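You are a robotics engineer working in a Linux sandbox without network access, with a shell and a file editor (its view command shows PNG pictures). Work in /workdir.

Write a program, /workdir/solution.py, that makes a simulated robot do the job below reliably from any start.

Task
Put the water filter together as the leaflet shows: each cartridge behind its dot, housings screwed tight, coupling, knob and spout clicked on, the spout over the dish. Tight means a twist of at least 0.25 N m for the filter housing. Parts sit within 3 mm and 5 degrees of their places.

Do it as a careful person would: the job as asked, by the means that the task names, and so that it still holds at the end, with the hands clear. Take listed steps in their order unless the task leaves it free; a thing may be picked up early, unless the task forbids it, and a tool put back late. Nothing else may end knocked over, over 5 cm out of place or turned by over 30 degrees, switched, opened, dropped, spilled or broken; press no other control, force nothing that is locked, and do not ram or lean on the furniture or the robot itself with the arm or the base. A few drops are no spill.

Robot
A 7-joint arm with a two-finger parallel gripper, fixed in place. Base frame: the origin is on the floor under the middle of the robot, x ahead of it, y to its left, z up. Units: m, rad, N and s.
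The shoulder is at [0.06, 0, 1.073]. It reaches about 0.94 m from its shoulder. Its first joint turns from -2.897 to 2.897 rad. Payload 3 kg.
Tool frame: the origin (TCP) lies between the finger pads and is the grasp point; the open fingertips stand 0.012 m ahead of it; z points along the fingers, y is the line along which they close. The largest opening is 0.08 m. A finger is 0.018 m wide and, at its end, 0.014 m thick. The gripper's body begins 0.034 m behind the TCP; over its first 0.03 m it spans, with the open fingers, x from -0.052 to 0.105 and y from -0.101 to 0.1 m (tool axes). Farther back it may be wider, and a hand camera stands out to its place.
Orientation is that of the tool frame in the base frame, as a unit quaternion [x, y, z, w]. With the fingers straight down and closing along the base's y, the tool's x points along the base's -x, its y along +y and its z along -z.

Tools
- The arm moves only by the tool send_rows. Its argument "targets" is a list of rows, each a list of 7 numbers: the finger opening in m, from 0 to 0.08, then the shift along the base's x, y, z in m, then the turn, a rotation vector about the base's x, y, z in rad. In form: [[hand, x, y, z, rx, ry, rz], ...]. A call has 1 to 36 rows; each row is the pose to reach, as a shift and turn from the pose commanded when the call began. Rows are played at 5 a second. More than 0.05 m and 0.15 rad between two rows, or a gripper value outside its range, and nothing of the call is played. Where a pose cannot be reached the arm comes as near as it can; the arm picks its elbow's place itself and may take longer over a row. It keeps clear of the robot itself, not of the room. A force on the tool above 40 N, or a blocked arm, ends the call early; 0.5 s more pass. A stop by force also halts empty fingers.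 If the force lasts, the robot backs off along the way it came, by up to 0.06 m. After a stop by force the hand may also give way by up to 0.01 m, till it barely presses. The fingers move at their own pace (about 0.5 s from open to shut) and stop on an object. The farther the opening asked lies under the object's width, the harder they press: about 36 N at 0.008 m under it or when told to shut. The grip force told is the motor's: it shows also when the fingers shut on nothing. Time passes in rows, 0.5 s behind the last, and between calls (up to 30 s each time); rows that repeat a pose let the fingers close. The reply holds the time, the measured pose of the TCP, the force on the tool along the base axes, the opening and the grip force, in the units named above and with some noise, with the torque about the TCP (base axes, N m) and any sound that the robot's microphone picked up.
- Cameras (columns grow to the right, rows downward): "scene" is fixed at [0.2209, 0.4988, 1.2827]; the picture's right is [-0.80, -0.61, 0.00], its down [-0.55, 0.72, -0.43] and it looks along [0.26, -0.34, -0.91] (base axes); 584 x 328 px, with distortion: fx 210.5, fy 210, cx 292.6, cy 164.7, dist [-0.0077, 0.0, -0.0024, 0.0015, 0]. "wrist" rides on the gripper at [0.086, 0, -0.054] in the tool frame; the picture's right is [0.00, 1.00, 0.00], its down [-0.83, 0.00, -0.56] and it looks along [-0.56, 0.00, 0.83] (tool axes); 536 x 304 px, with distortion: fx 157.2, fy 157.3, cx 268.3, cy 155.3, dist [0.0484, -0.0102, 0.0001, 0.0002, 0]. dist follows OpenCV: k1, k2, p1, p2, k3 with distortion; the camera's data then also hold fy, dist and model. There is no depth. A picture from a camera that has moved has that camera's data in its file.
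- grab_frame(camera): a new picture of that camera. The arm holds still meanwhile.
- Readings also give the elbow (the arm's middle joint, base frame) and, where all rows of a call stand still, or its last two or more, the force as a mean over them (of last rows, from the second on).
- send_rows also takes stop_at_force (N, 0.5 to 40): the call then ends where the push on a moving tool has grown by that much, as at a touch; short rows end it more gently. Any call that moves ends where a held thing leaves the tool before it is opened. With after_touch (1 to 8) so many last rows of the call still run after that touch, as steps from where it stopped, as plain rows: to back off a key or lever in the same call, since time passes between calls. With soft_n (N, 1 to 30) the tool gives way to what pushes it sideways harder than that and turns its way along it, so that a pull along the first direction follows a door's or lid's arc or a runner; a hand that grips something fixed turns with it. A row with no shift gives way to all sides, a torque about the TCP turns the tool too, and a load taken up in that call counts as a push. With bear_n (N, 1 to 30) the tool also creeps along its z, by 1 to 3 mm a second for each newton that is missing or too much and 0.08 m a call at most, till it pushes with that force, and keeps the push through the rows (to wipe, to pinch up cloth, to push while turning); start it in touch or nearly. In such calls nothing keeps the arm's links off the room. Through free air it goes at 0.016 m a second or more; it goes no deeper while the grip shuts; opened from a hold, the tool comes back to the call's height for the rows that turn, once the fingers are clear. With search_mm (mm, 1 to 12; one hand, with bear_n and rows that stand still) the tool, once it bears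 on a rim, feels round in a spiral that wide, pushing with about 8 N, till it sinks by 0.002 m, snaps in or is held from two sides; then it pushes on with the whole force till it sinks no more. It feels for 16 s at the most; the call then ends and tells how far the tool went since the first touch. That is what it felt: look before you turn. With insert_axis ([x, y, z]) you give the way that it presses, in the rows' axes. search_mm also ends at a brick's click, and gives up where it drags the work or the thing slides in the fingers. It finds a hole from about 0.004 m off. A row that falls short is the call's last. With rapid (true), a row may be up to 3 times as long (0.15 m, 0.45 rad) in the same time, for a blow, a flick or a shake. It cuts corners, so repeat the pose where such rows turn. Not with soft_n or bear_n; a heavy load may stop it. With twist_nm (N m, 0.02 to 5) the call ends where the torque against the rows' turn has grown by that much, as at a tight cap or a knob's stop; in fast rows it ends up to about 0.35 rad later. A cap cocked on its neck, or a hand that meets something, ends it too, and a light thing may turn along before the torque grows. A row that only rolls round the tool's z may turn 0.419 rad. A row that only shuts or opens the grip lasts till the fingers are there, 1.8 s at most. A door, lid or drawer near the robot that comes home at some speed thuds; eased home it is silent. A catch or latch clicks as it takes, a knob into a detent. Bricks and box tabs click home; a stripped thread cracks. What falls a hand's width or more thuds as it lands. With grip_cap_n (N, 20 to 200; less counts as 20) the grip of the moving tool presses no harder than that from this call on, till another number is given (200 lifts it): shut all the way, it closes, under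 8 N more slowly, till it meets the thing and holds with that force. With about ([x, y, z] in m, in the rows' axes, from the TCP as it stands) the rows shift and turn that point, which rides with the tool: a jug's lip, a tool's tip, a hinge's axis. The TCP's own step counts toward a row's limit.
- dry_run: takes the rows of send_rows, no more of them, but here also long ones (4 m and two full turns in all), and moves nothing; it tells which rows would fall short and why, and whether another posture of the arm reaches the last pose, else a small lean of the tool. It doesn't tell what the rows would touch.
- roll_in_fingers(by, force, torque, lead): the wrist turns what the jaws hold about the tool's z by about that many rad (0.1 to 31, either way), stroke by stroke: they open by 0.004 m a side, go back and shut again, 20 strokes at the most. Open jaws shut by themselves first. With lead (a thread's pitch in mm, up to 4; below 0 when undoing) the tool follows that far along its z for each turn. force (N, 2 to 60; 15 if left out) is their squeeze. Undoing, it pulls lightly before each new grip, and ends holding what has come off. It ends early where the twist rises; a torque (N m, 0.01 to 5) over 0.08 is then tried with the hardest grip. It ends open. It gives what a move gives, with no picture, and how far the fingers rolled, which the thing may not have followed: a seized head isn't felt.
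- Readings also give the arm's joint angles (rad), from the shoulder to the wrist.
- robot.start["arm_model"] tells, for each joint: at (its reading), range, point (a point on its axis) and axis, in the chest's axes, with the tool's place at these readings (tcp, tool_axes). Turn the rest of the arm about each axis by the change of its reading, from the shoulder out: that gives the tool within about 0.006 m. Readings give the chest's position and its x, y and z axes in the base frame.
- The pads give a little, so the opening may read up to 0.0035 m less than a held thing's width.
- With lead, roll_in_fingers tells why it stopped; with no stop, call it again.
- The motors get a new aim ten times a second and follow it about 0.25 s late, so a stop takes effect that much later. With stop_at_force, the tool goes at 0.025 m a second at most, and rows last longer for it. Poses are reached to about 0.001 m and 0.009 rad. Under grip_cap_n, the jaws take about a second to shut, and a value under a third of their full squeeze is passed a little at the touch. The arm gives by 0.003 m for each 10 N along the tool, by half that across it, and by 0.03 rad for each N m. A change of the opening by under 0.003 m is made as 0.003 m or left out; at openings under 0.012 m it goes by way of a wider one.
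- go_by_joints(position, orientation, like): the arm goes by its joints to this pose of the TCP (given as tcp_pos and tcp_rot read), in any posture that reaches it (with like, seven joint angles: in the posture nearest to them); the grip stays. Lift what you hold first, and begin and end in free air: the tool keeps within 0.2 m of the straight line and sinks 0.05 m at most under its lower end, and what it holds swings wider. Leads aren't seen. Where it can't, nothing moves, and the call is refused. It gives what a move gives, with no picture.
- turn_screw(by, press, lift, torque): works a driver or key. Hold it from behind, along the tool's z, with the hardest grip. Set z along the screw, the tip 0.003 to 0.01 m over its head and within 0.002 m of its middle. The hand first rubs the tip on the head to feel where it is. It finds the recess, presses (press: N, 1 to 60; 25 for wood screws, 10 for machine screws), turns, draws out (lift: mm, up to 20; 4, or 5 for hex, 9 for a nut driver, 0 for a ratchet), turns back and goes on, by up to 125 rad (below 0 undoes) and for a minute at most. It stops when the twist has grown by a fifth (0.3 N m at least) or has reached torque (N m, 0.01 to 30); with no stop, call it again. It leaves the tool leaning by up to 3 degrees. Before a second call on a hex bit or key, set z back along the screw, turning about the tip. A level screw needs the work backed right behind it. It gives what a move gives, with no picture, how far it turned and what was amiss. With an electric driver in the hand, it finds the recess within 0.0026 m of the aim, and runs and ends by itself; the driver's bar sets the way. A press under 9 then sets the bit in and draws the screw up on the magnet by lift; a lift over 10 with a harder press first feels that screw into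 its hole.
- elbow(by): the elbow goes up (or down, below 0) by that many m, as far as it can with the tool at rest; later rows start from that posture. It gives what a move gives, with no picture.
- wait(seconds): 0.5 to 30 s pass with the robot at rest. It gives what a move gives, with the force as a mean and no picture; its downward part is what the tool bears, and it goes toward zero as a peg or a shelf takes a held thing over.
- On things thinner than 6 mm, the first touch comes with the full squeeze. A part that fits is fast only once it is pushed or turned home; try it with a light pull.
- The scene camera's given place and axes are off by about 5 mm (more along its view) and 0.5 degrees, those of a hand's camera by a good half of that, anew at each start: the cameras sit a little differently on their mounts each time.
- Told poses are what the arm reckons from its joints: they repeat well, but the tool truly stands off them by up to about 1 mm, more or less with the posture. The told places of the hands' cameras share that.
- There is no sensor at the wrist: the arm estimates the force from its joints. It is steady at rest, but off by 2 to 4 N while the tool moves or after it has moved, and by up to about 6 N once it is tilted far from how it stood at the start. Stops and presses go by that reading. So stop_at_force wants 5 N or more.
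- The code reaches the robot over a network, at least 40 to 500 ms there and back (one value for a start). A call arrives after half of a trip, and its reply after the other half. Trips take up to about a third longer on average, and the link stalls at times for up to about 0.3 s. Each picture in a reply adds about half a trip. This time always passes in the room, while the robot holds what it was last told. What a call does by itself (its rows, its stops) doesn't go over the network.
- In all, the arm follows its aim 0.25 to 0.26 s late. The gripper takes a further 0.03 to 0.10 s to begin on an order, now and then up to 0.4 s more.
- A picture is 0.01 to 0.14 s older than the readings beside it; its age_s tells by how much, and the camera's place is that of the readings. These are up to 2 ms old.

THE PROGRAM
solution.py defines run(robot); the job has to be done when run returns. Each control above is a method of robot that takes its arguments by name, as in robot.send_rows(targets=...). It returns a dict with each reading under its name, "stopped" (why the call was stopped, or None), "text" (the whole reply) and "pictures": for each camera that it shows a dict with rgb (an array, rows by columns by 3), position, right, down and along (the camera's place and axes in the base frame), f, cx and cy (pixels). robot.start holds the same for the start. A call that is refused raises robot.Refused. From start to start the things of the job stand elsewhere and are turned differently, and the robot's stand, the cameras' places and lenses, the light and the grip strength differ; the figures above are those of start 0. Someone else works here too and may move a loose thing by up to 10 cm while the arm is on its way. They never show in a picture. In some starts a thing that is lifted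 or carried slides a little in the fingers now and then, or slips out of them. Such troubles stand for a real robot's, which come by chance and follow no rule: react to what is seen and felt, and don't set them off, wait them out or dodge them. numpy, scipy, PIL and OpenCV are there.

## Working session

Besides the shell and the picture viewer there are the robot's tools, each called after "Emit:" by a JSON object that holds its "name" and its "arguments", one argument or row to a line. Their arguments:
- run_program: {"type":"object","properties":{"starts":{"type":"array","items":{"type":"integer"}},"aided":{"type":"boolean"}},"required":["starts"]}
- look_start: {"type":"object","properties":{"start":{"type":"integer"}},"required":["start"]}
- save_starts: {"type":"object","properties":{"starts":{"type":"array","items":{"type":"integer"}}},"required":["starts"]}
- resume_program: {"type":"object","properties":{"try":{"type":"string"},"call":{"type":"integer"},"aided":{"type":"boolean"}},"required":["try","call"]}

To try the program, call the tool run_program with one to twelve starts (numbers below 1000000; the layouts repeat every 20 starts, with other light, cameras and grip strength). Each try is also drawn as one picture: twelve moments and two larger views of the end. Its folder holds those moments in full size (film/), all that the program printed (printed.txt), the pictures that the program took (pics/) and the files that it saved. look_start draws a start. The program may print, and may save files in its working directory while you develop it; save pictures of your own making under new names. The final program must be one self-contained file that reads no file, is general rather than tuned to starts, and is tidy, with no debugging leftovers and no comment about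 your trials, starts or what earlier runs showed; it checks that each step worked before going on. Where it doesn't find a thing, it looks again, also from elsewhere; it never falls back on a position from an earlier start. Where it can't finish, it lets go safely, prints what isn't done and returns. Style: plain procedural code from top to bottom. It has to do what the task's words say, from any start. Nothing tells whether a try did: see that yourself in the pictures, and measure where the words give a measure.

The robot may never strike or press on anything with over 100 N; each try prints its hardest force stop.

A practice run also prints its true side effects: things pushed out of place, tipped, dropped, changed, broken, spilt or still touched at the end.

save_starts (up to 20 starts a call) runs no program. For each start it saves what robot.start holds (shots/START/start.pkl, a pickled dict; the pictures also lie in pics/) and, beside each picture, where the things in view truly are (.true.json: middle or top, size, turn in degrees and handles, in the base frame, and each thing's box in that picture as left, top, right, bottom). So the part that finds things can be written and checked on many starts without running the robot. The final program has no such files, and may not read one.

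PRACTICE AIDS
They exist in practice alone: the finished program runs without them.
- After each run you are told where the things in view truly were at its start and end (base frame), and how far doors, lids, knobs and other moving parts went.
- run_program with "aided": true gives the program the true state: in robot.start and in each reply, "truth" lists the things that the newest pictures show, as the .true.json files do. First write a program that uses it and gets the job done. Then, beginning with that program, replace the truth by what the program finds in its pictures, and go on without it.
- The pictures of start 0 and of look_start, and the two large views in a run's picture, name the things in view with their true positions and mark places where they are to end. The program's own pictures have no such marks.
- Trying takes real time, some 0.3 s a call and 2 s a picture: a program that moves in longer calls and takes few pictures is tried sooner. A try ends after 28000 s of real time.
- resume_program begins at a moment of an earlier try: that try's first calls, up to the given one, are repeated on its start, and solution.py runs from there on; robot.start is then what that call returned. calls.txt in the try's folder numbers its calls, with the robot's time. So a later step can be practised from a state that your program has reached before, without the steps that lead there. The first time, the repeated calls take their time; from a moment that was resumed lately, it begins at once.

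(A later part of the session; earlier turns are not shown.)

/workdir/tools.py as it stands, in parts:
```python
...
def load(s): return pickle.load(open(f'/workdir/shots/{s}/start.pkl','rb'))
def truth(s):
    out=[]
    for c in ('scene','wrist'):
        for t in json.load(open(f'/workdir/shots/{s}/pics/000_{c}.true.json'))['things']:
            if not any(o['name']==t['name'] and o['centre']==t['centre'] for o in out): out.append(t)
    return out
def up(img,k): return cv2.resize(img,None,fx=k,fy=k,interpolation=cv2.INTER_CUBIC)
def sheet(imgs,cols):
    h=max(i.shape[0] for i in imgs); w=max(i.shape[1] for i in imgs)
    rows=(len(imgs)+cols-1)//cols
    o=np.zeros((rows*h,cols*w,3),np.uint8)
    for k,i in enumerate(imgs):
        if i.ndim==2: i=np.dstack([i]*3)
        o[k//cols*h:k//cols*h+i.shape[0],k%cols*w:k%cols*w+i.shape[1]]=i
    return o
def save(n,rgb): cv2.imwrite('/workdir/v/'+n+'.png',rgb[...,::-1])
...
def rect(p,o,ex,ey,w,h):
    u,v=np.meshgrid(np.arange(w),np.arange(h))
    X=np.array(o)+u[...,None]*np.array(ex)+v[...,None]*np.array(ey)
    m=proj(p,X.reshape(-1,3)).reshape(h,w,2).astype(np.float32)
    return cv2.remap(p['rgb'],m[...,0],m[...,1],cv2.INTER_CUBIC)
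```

Emit:
{"name": "run_program", "arguments": {
  "starts": [0]
}}

```text
start 0: the program ran to its end; ended at 96 s after 61 calls; force stops 1, the hardest at 64 N; side effects: none; picture: runs/004_start0/film.png
truly, at the start (base frame, m): water filter base middle [0.464, 0.142, 0.744], turned -86.0 degrees; housing seal middle [0.297, 0.552, 0.734], turned -2.0 degrees; sediment cartridge middle [0.371, 0.384, 0.775], turned -2.0 degrees; cartridge cap middle [0.318, -0.104, 0.733], turned -5.0 degrees; housing seal middle [0.294, 0.467, 0.734], turned -2.0 degrees; carbon cartridge middle [0.376, 0.544, 0.775], turned -2.0 degrees; cartridge cap middle [0.312, -0.174, 0.733], turned -5.0 degrees; housing seal middle [0.291, 0.382, 0.734], turned -2.0 degrees; ceramic cartridge middle [0.374, 0.464, 0.775], turned -2.0 degrees; cartridge cap middle [0.306, -0.243, 0.733], turned -5.0 degrees; drip dish middle [0.392, -0.12, 0.733], turned -5.0 degrees; drip grille middle [0.382, -0.24, 0.736], turned -5.0 degrees; filter housing middle [0.457, 0.546, 0.79], turned -2.0 degrees; filter housing middle [0.453, 0.461, 0.79], turned -2.0 degrees; filter housing middle [0.45, 0.376, 0.79], turned -2.0 degrees; inlet coupling middle [0.471, -0.112, 0.738], turned -5.0 degrees
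truly, at the end (base frame, m): water filter base middle [0.464, 0.142, 0.744], turned -86.0 degrees; housing seal middle [0.297, 0.552, 0.734], turned -2.0 degrees; sediment cartridge middle [0.371, 0.384, 0.775], turned -2.0 degrees; cartridge cap middle [0.311, -0.14, 0.733], turned -3.0 degrees; housing seal middle [0.294, 0.467, 0.734], turned -2.0 degrees; carbon cartridge middle [0.376, 0.544, 0.775], turned -2.0 degrees; cartridge cap middle [0.308, -0.21, 0.733], turned -3.0 degrees; housing seal middle [0.291, 0.382, 0.734], turned -2.0 degrees; ceramic cartridge middle [0.374, 0.464, 0.775], turned -2.0 degrees; cartridge cap middle [0.304, -0.28, 0.733], turned -3.0 degrees; drip grille middle [0.381, -0.273, 0.736], turned -3.0 degrees; filter housing middle [0.457, 0.546, 0.79], turned -2.0 degrees; filter housing middle [0.453, 0.461, 0.79], turned -2.0 degrees; filter housing middle [0.45, 0.376, 0.79], turned -2.0 degrees; housing tray middle [0.379, 0.464, 0.726], turned -92.0 degrees; water filter leaflet middle [0.711, 0.173, 0.853], turned -103.0 degrees
05] w 0.08 0.0 stop None q [0.89, 0.974, -1.25, 2.618, 1.499, 0.913, -1.599]
  t 57.8 p [0.3105, -0.1485, 0.8595] F [-0.9, 1.0, -2.9] T [0.0, -0.13, -0.12] w 0.08 0.1 stop None q [1.517, 0.942, -1.676, 2.944, 1.33, 0.981, -1.381]
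  t 61.0 p [0.3093, -0.1497, 1.0501] F [-1.6, 1.4, -3.6] T [-0.13, -0.22, 0.02] w 0.08 0.1 stop None q [1.639, 1.218, -2.321, 2.779, 0.759, 1.482, -1.234]
  t 64.4 p [0.4202, 0.0201, 1.0495] F [-0.7, 1.1, -2.0] T [-0.08, -0.1, 0.02] w 0.08 0.1 stop None q [1.806, 1.436, -2.094, 2.571, 1.058, 1.721, 0.731]
  t 66.4 p [0.4198, -0.0, 0.9496] F [-1.9, 2.2, -2.8] T [-0.41, -0.17, 0.1] w 0.08 0.0 stop None q [2.0, 1.438, -1.717, 2.704, 1.072, 1.258, 0.923]
  t 68.5 p [0.4393, -0.0297, 0.8496] F [-2.1, 1.0, -1.8] T [-0.25, -0.29, 0.0] w 0.08 0.1 stop None q [1.822, 1.412, -1.396, 2.658, 1.353, 1.066, 0.848]
  t 70.4 p [0.4402, -0.0701, 0.8] F [-1.6, 2.5, -4.0] T [-0.36, -0.1, 0.05] w 0.08 0.0 stop None q [1.621, 1.388, -1.269, 2.625, 1.56, 1.014, 0.646]
  t 72.9 p [0.3993, 0.0202, 0.95] F [0.1, 0.8, -2.1] T [-0.02, -0.04, -0.08] w 0.08 0.0 stop None q [1.997, 1.267, -1.88, 2.768, 1.18, 1.389, 0.785]
  t 78.0 p [0.3499, 0.2992, 0.9499] F [-1.5, 1.1, -2.9] T [-0.15, -0.16, 0.03] w 0.08 0.0 stop None q [2.731, 0.557, -1.892, 2.601, 0.723, 0.871, 0.274]
  t 80.0 p [0.2997, 0.467, 0.9498] F [-2.3, 1.9, -0.5] T [-0.15, -0.3, -0.13] w 0.08 0.0 stop None q [2.461, 0.564, -1.417, 2.244, 0.724, 0.937, 0.593]
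  t 82.3 p [0.2997, 0.4675, 0.8501] F [-2.4, 1.8, -0.4] T [-0.06, -0.3, -0.03] w 0.08 0.1 stop None q [2.215, 0.679, -1.094, 2.246, 0.932, 0.778, 0.473]
  t 84.2 p [0.29, 0.467, 0.7804] F [0.4, 0.9, -1.4] T [-0.08, -0.03, 0.08] w 0.08 0.1 stop None q [2.1, 0.792, -0.909, 2.213, 1.096, 0.691, 0.391]
  t 86.5 p [0.2892, 0.467, 0.9201] F [-2.5, 1.1, -2.0] T [0.04, -0.34, -0.09] w 0.08 0.0 stop None q [2.419, 0.572, -1.326, 2.272, 0.77, 0.871, 0.583]
  t 88.4 p [0.4502, 0.4618, 0.8806] F [-1.3, 1.3, -2.5] T [-0.13, -0.14, 0.03] w 0.08 0.0 stop None q [1.829, 0.775, -1.054, 1.958, 0.864, 0.942, 0.33]
  t 90.4 p [0.45, 0.4609, 0.9498] F [-2.4, -0.1, -1.5] T [0.02, -0.28, 0.01] w 0.08 0.0 stop None q [1.918, 0.682, -1.185, 1.948, 0.756, 1.04, 0.387]
  t 93.8 p [0.4403, 0.2505, 0.9507] F [-1.7, 4.5, -1.2] T [-0.4, -0.23, 0.02] w 0.08 0.1 stop None q [2.532, 0.232, -1.936, 2.506, 0.321, 0.75, -1.227]
  t 95.2 p [0.4399, 0.2807, 0.8601] F [-2.4, -0.8, -0.7] T [0.24, -0.4, -0.06] w 0.08 0.1 stop None q [2.534, -0.384, -2.021, 2.62, 0.065, 0.176, -1.187]
```

```bash
cd /workdir; sed -n 15,26p runs/004_start0/printed.txt | cut -c1-260; python3 -c "
from tools import *
P=[pickle.load(open(f,'rb')) for f in sorted(glob.glob('runs/004_start0/s0*.pkl'))]
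save('a',sheet([up(p['rgb'][::-1,::-1][85:235,110:430],3) for p in P[:6]],2))
save('b',sheet([up(p['rgb'][::-1,::-1][40:280,60:480],1.6) for p in P[6:15]],3))
"
```

```text
  t 37.5 p [0.3996, 0.1004, 0.9005] F [-1.1, 0.5, -2.5] T [-0.05, -0.1, -0.08] w 0.08 0.0 stop None q [0.929, -0.311, -0.728, 2.854, -0.396, 0.553, 0.567]
  t 41.5 p [0.4138, 0.0504, 0.8391] F [-1.8, 1.4, -4.2] T [0.09, -0.32, -0.11] w 0.08 0.1 stop None q [-0.56, 0.237, 0.901, 3.007, 0.628, -0.548, -0.339]
  t 44.0 p [0.4133, 0.1903, 0.8395] F [-1.5, 0.7, -4.5] T [0.01, -0.36, -0.11] w 0.08 0.1 stop None q [0.113, 0.351, 0.735, 2.714, 1.274, -0.572, -0.536]
  t 48.8 p [0.3494, 0.1008, 0.9] F [-1.0, 1.1, -1.8] T [-0.07, -0.13, 0.0] w 0.08 0.1 stop None q [2.571, 0.726, -1.998, 2.939, 0.965, 0.824, -0.325]
  t 50.9 p [0.3093, -0.1004, 0.8596] F [-0.8, 1.6, -1.2] T [-0.02, -0.2, -0.01] w 0.08 0.0 stop None q [1.782, 0.942, -1.724, 3.018, 1.335, 0.967, -1.216]
  t 52.6 p [0.3666, -0.1203, 0.796] F [-3.9, 1.7, 2.9] T [-0.43, -0.45, -0.11] w 0.08 0.0 stop stopped in row 4: the force on the tool passed its limit at 64 N (the readings are from after the stop); the commanded pose is now the measured one q [1.319, 0.89, -
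  t 55.7 p [0.3636, -0.2297, 0.7892] F [-2.3, 0.2, -0.6] T [-0.06, -0.32, -0.05] w 0.08 0.0 stop None q [0.89, 0.974, -1.25, 2.618, 1.499, 0.913, -1.599]
  t 57.8 p [0.3105, -0.1485, 0.8595] F [-0.9, 1.0, -2.9] T [0.0, -0.13, -0.12] w 0.08 0.1 stop None q [1.517, 0.942, -1.676, 2.944, 1.33, 0.981, -1.381]
  t 61.0 p [0.3093, -0.1497, 1.0501] F [-1.6, 1.4, -3.6] T [-0.13, -0.22, 0.02] w 0.08 0.1 stop None q [1.639, 1.218, -2.321, 2.779, 0.759, 1.482, -1.234]
  t 64.4 p [0.4202, 0.0201, 1.0495] F [-0.7, 1.1, -2.0] T [-0.08, -0.1, 0.02] w 0.08 0.1 stop None q [1.806, 1.436, -2.094, 2.571, 1.058, 1.721, 0.731]
  t 66.4 p [0.4198, -0.0, 0.9496] F [-1.9, 2.2, -2.8] T [-0.41, -0.17, 0.1] w 0.08 0.0 stop None q [2.0, 1.438, -1.717, 2.704, 1.072, 1.258, 0.923]
  t 68.5 p [0.4393, -0.0297, 0.8496] F [-2.1, 1.0, -1.8] T [-0.25, -0.29, 0.0] w 0.08 0.1 stop None q [1.822, 1.412, -1.396, 2.658, 1.353, 1.066, 0.848]
```

View /workdir/v/a.png

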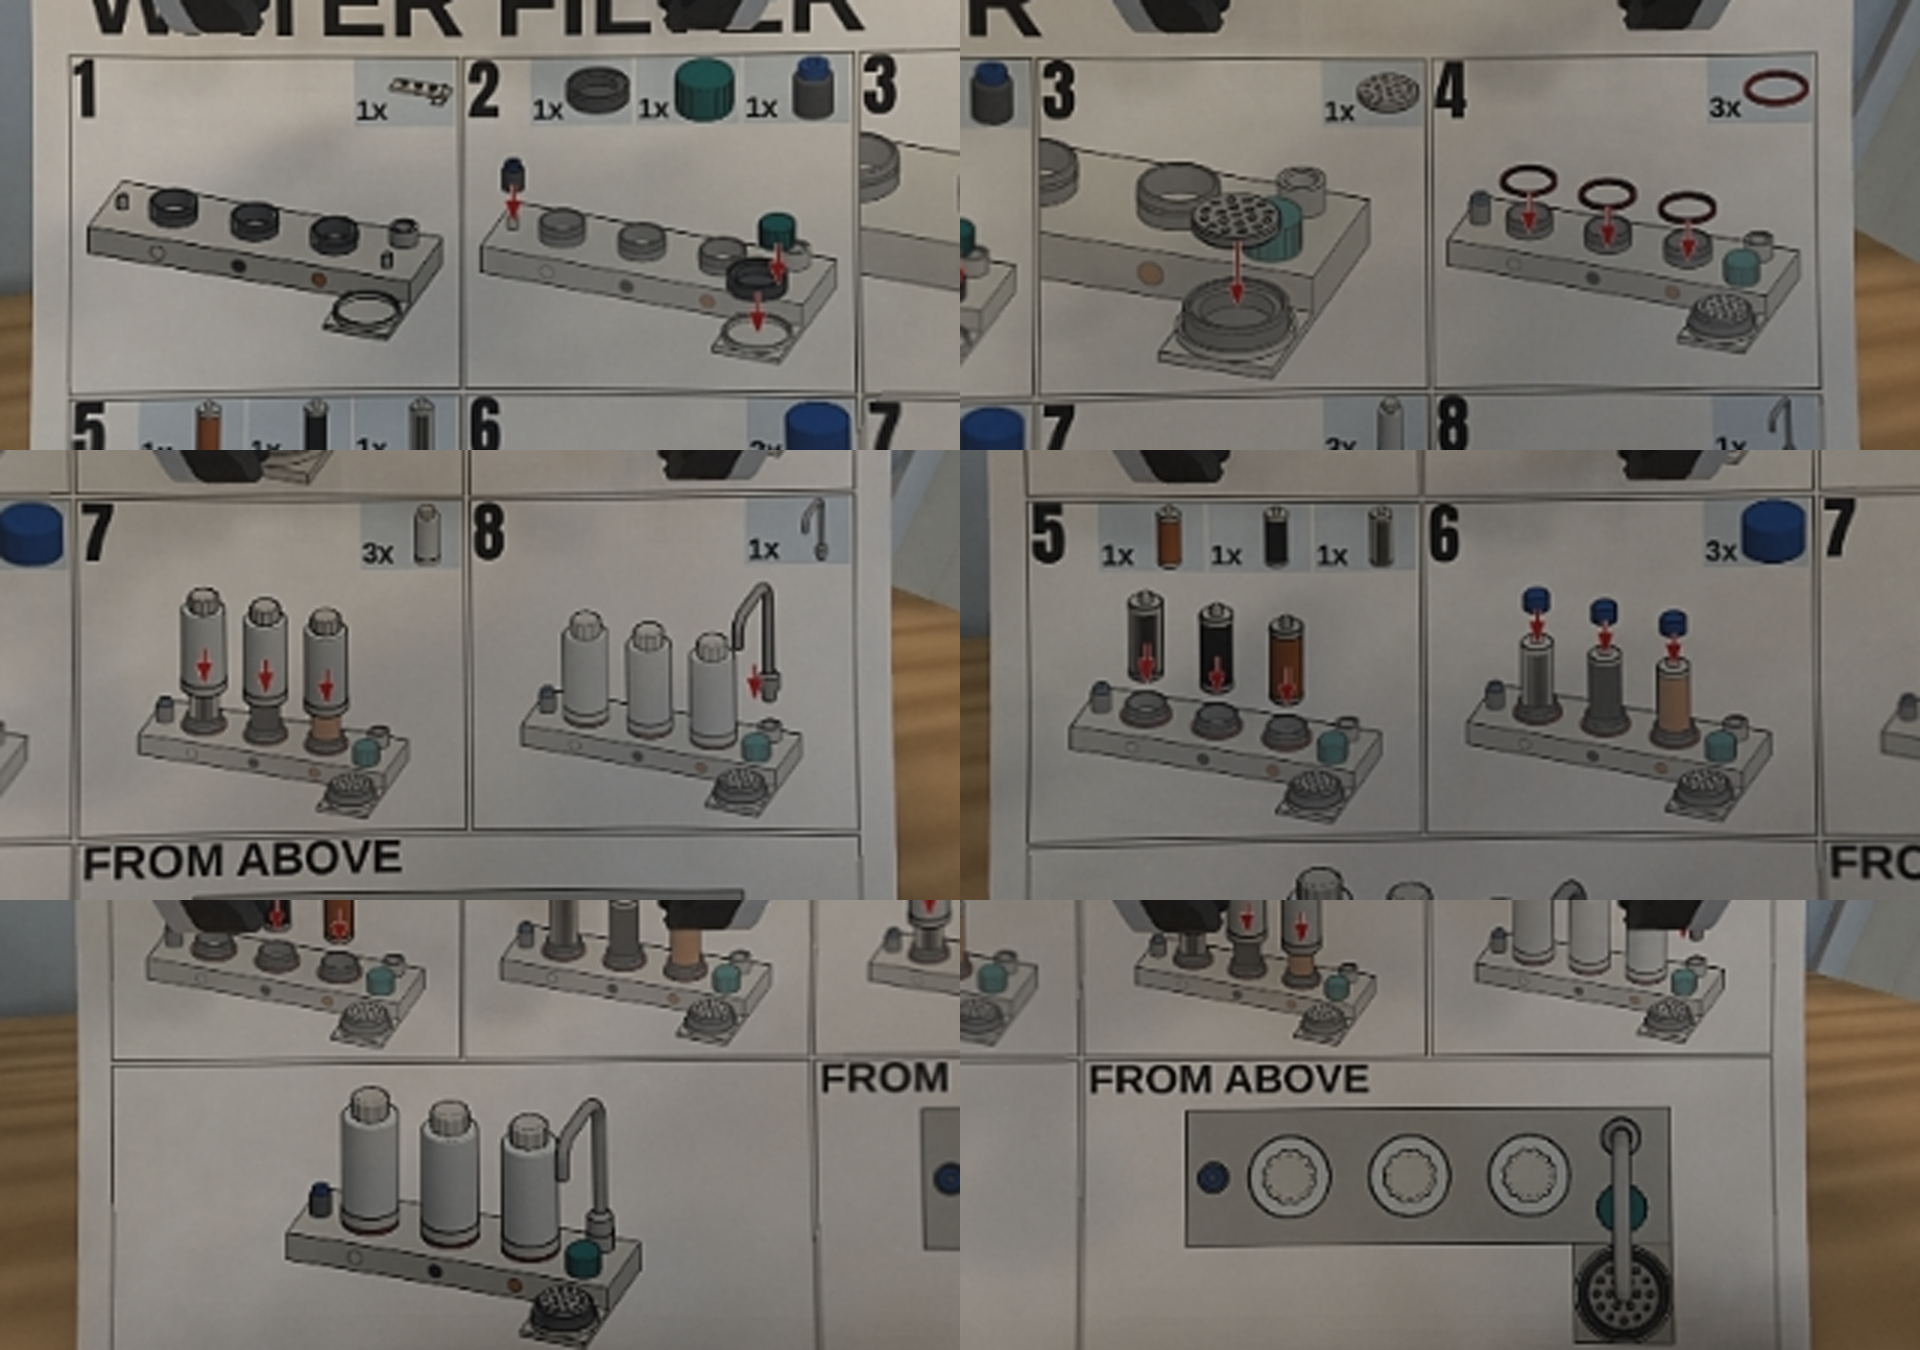

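View /workdir/v/b.png

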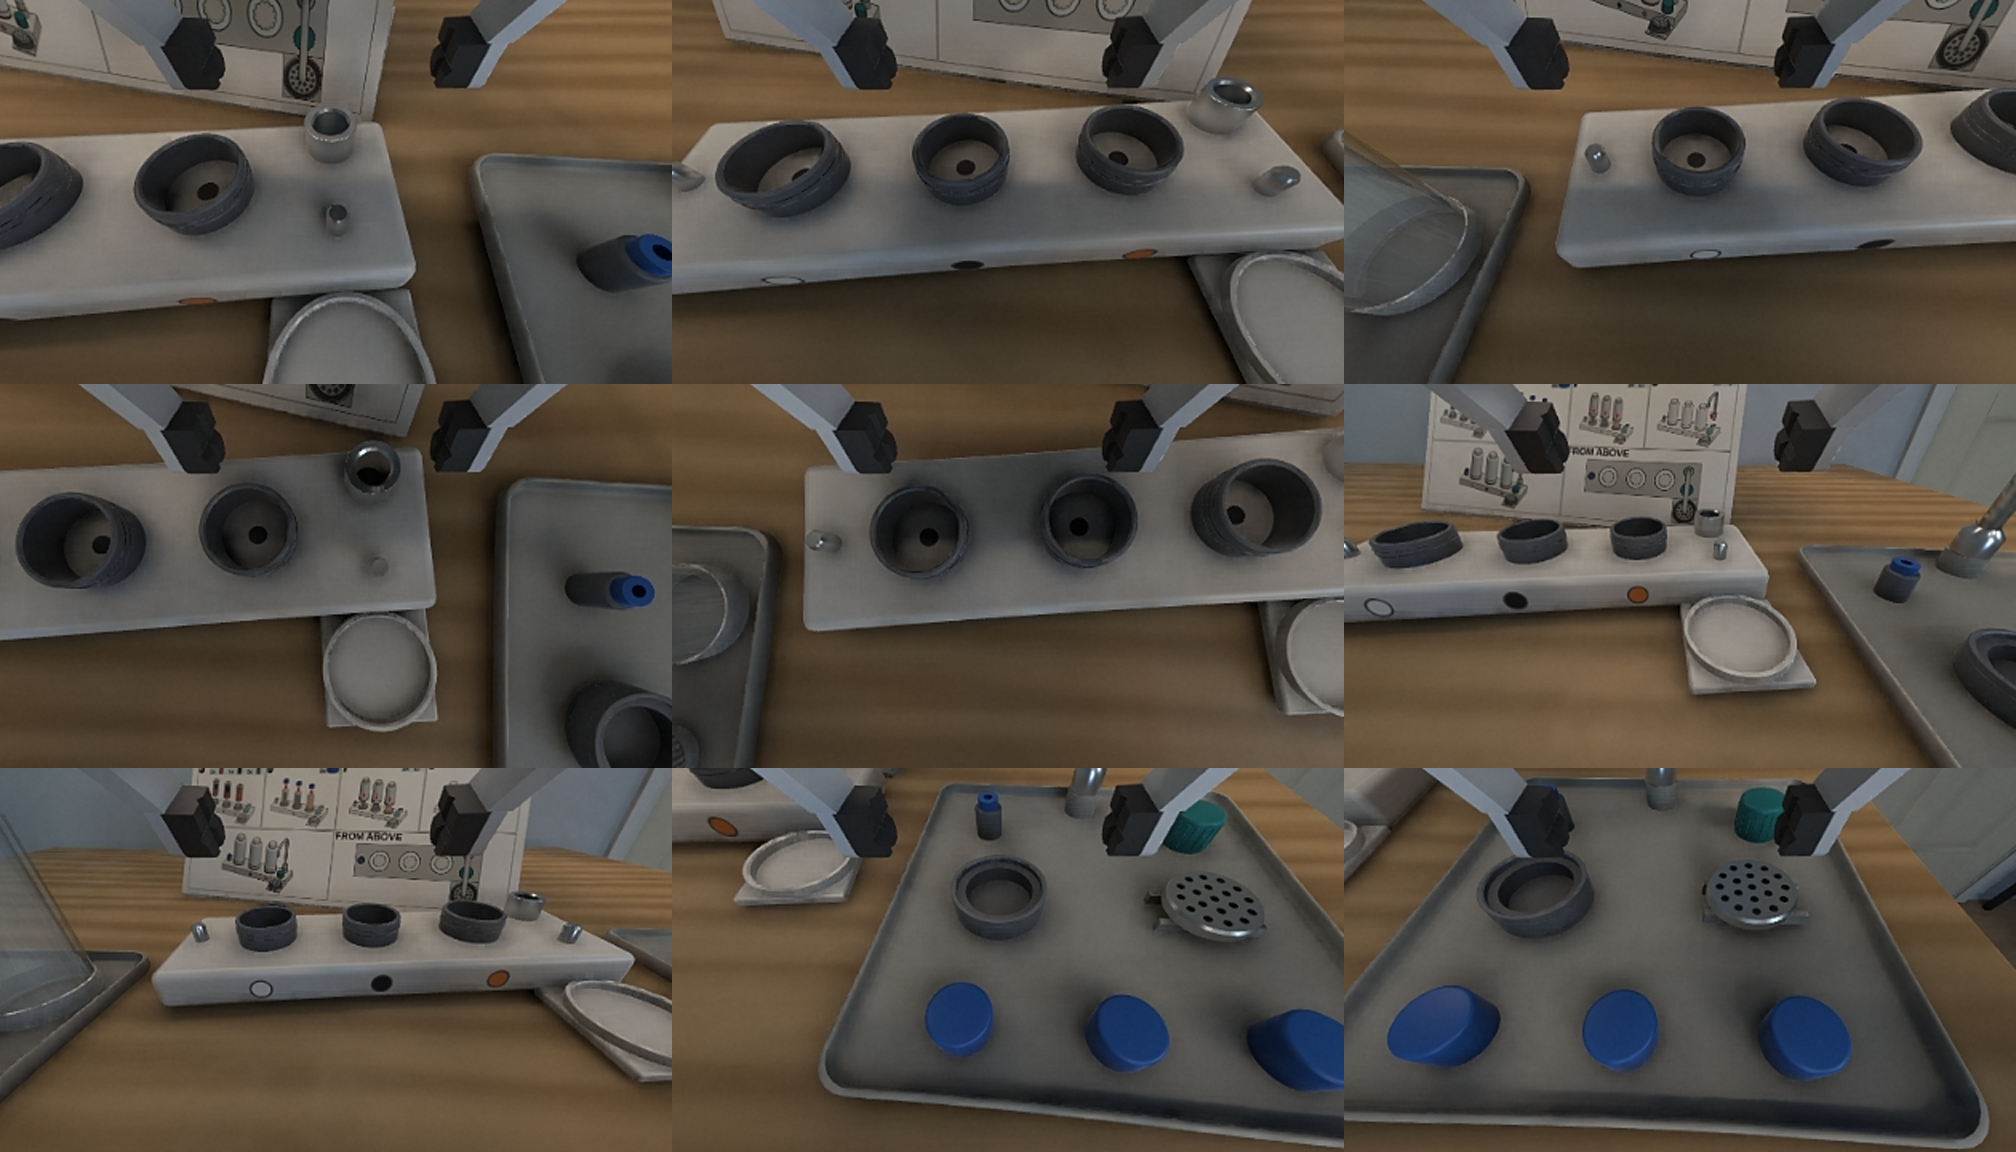

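```bash
cd /workdir; python3 -c "
from tools import *
P=[pickle.load(open(f,'rb')) for f in sorted(glob.glob('runs/004_start0/s0*.pkl'))]
save('b',sheet([up(p['rgb'][::-1,::-1][:,60:480],1.5) for p in P[15:]],3))
"
```

```text
(no output)
```

View /workdir/v/b.png

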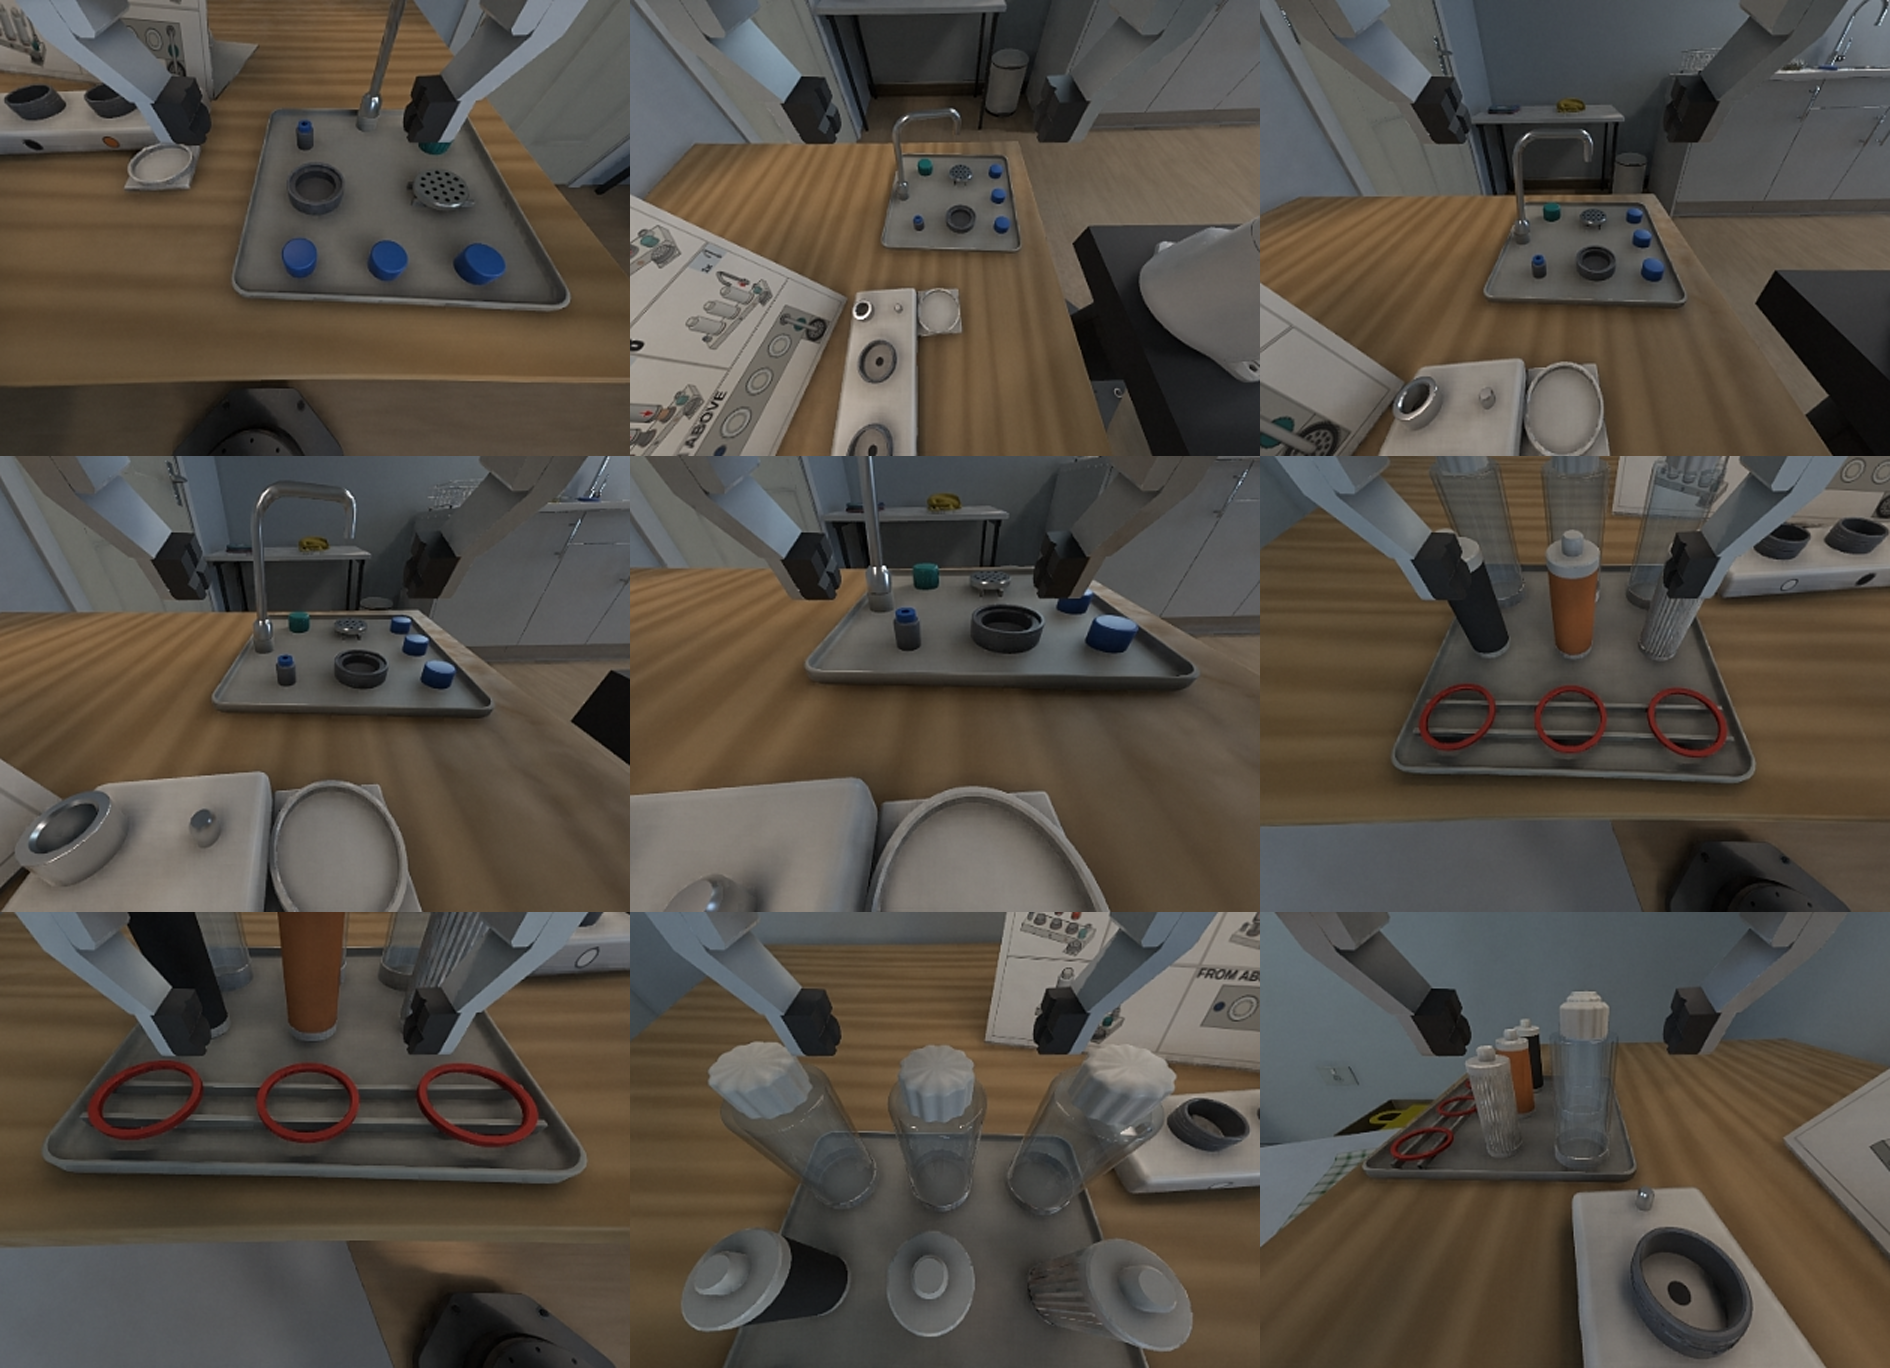

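```bash
cd /workdir; python3 -c "
from tools import *
P=[pickle.load(open(f,'rb')) for f in sorted(glob.glob('runs/003_start0/s0*.pkl'))]
seen={}
for p in P:
    print([t['name'][:9] for t in p['truth']])
    for t in p['truth']: seen[t['name']]=t
for k in seen:
    if k not in [t['name'] for t in truth(0)]: print(seen[k])
"; cat runs/004_start0/pics/0*2_wrist.json | head -c 600
```

```text
['water fil', 'housing s', 'sediment ', 'cartridge', 'housing s', 'carbon ca', 'cartridge', 'housing s', 'ceramic c', 'cartridge', 'drip dish', 'drip gril', 'filter ho', 'filter ho', 'filter ho', 'inlet cou']
['water fil', 'housing s', 'sediment ', 'cartridge', 'housing s', 'carbon ca', 'cartridge', 'housing s', 'ceramic c', 'cartridge', 'drip dish', 'drip gril', 'filter ho', 'filter ho', 'filter ho', 'inlet cou']
['water fil', 'housing s', 'sediment ', 'cartridge', 'housing s', 'carbon ca', 'cartridge', 'housing s', 'ceramic c', 'cartridge', 'drip dish', 'drip gril', 'filter ho', 'filter ho', 'filter ho', 'inlet cou']
['water fil', 'housing s', 'sediment ', 'cartridge', 'housing s', 'carbon ca', 'cartridge', 'housing s', 'ceramic c', 'cartridge', 'drip dish', 'drip gril', 'filter ho', 'filter ho', 'filter ho', 'inlet cou']
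['water fil', 'housing s', 'sediment ', 'cartridge', 'housing s', 'carbon ca', 'cartridge', 'housing s', 'ceramic c', 'cartridge', 'drip dish', 'drip gril', 'filter ho', 'filter ho', 'filter ho', 'inlet cou']
['water fil', 'housing s', 'sediment ', 'cartridge', 'housing s', 'carbon ca', 'cartridge', 'housing s', 'ceramic c', 'cartridge', 'drip dish', 'drip gril', 'filter ho', 'filter ho', 'filter ho', 'inlet cou']
['water fil', 'housing s', 'sediment ', 'cartridge', 'housing s', 'carbon ca', 'cartridge', 'housing s', 'ceramic c', 'cartridge', 'drip dish', 'drip gril', 'filter ho', 'filter ho', 'filter ho', 'inlet cou']
['water fil', 'housing s', 'sediment ', 'cartridge', 'housing s', 'carbon ca', 'cartridge', 'housing s', 'ceramic c', 'cartridge', 'drip dish', 'drip gril', 'filter ho', 'filter ho', 'filter ho', 'inlet cou']
['water fil', 'housing s', 'sediment ', 'cartridge', 'housing s', 'carbon ca', 'cartridge', 'housing s', 'ceramic c', 'cartridge', 'drip dish', 'drip gril', 'filter ho', 'filter ho', 'filter ho', 'inlet cou']
['water fil', 'housing s', 'sediment ', 'cartridge', 'housing s', 'carbon ca', 'cartridge', 'housing s', 'ceramic c', 'cartridge', 'drip dish', 'drip gril', 'filter ho', 'filter ho', 'filter ho', 'inlet cou']
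['water fil', 'housing s', 'sediment ', 'cartridge', 'housing s', 'carbon ca', 'cartridge', 'housing s', 'ceramic c', 'cartridge', 'drip dish', 'drip gril', 'filter ho', 'filter ho', 'filter ho', 'inlet cou']
['water fil', 'housing s', 'sediment ', 'cartridge', 'housing s', 'carbon ca', 'cartridge', 'housing s', 'ceramic c', 'cartridge', 'drip dish', 'drip gril', 'filter ho', 'filter ho', 'filter ho', 'inlet cou']
{"position": [0.4168, 0.1403, 0.8618], "right": [-0.0014, 1.0, 0.002], "down": [0.8286, 0.0, 0.5598], "along": [0.5598, 0.0024, -0.8286], "f": 157.2, "cx": 268.3, "cy": 155.3, "fy": 157.3, "dist": [0.0484, -0.0102, 0.0001, 0.0002, 0], "model": "radial", "age_s": 0.024}{"position": [0.2804, -0.1185, 0.8495], "right": [0.0056, 0.9999, -0.0095], "down": [0.8281, 0.0007, 0.5607], "along": [0.5606, -0.0111, -0.828], "f": 157.2, "cx": 268.3, "cy": 155.3, "fy": 157.3, "dist": [0.0484, -0.0102, 0.0001, 0.0002, 0], "model": "radial", "age_s": 0.02}
```

```bash
cd /workdir; cat >> tools.py <<'EOF'
def pics(run): return [pickle.load(open(f,'rb')) for f in sorted(glob.glob(f'/workdir/runs/{run}*/s*.pkl'))]
def frame(x,y,deg):
    a=np.radians(deg); return np.array([x,y,0.]),np.array([np.cos(a),np.sin(a),0]),np.array([-np.sin(a),np.cos(a),0])
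def grid(img,x0,y0,dx,dy,step,lab):
    img=np.ascontiguousarray(img); h,w=img.shape[:2]; o=img.copy()
    for v in np.arange(-400,1100,step):
        c=(v-x0)/dx; r=(v-y0)/dy
        if 0<=c<w:
            cv2.line(o,(int(round(c)),0),(int(round(c)),h),(255,255,0),1)
            if v%lab==0: cv2.putText(img,str(v),(int(c)+2,10),0,0.35,(255,255,255));cv2.putText(o,str(v),(int(c)+2,10),0,0.35,(255,255,255))
        if 0<=r<h:
            cv2.line(o,(0,int(round(r))),(w,int(round(r))),(255,255,0),1)
            if v%lab==0: cv2.putText(img,str(v),(2,int(r)-2),0,0.35,(255,255,255));cv2.putText(o,str(v),(2,int(r)-2),0,0.35,(255,255,255))
    return cv2.addWeighted(img,0.8,o,0.2,0)
def gain(img,g): return np.clip(img*g,0,255).astype(np.uint8)
def topv(p,F,z,X1,X0,Y1,Y0,res=0.25,g=1.4):
    o,ex,ey=F; w=int((Y1-Y0)/res); h=int((X1-X0)/res)
    return grid(gain(rect(p,o+ex*X1/1e3+ey*Y1/1e3+[0,0,z],-ey*res/1e3,-ex*res/1e3,w,h),g),Y1,X1,-res,-res,10,20)
def sidev(p,F,Y,X0,X1,Z1,Z0,res=0.25,g=1.4):
    o,ex,ey=F; w=int((X1-X0)/res); h=int((Z1-Z0)/res)
    return grid(gain(rect(p,o+ex*X1/1e3+ey*Y/1e3+[0,0,Z1/1e3],-ex*res/1e3,np.array([0,0,-res/1e3]),w,h),g),X1,Z1,-res,-res,10,20)
EOF
python3 -c "
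from tools import *
P=pics('004')
F=frame(0.464,0.142,4)
save('a',sheet([topv(P[9],F,0.768,90,-90,20,-170),topv(P[10],F,0.768,90,-90,180,-10),topv(P[9],F,0.75,90,-90,20,-170),topv(P[10],F,0.75,90,-90,180,-10)],2))
"
```

```text
(no output)
```

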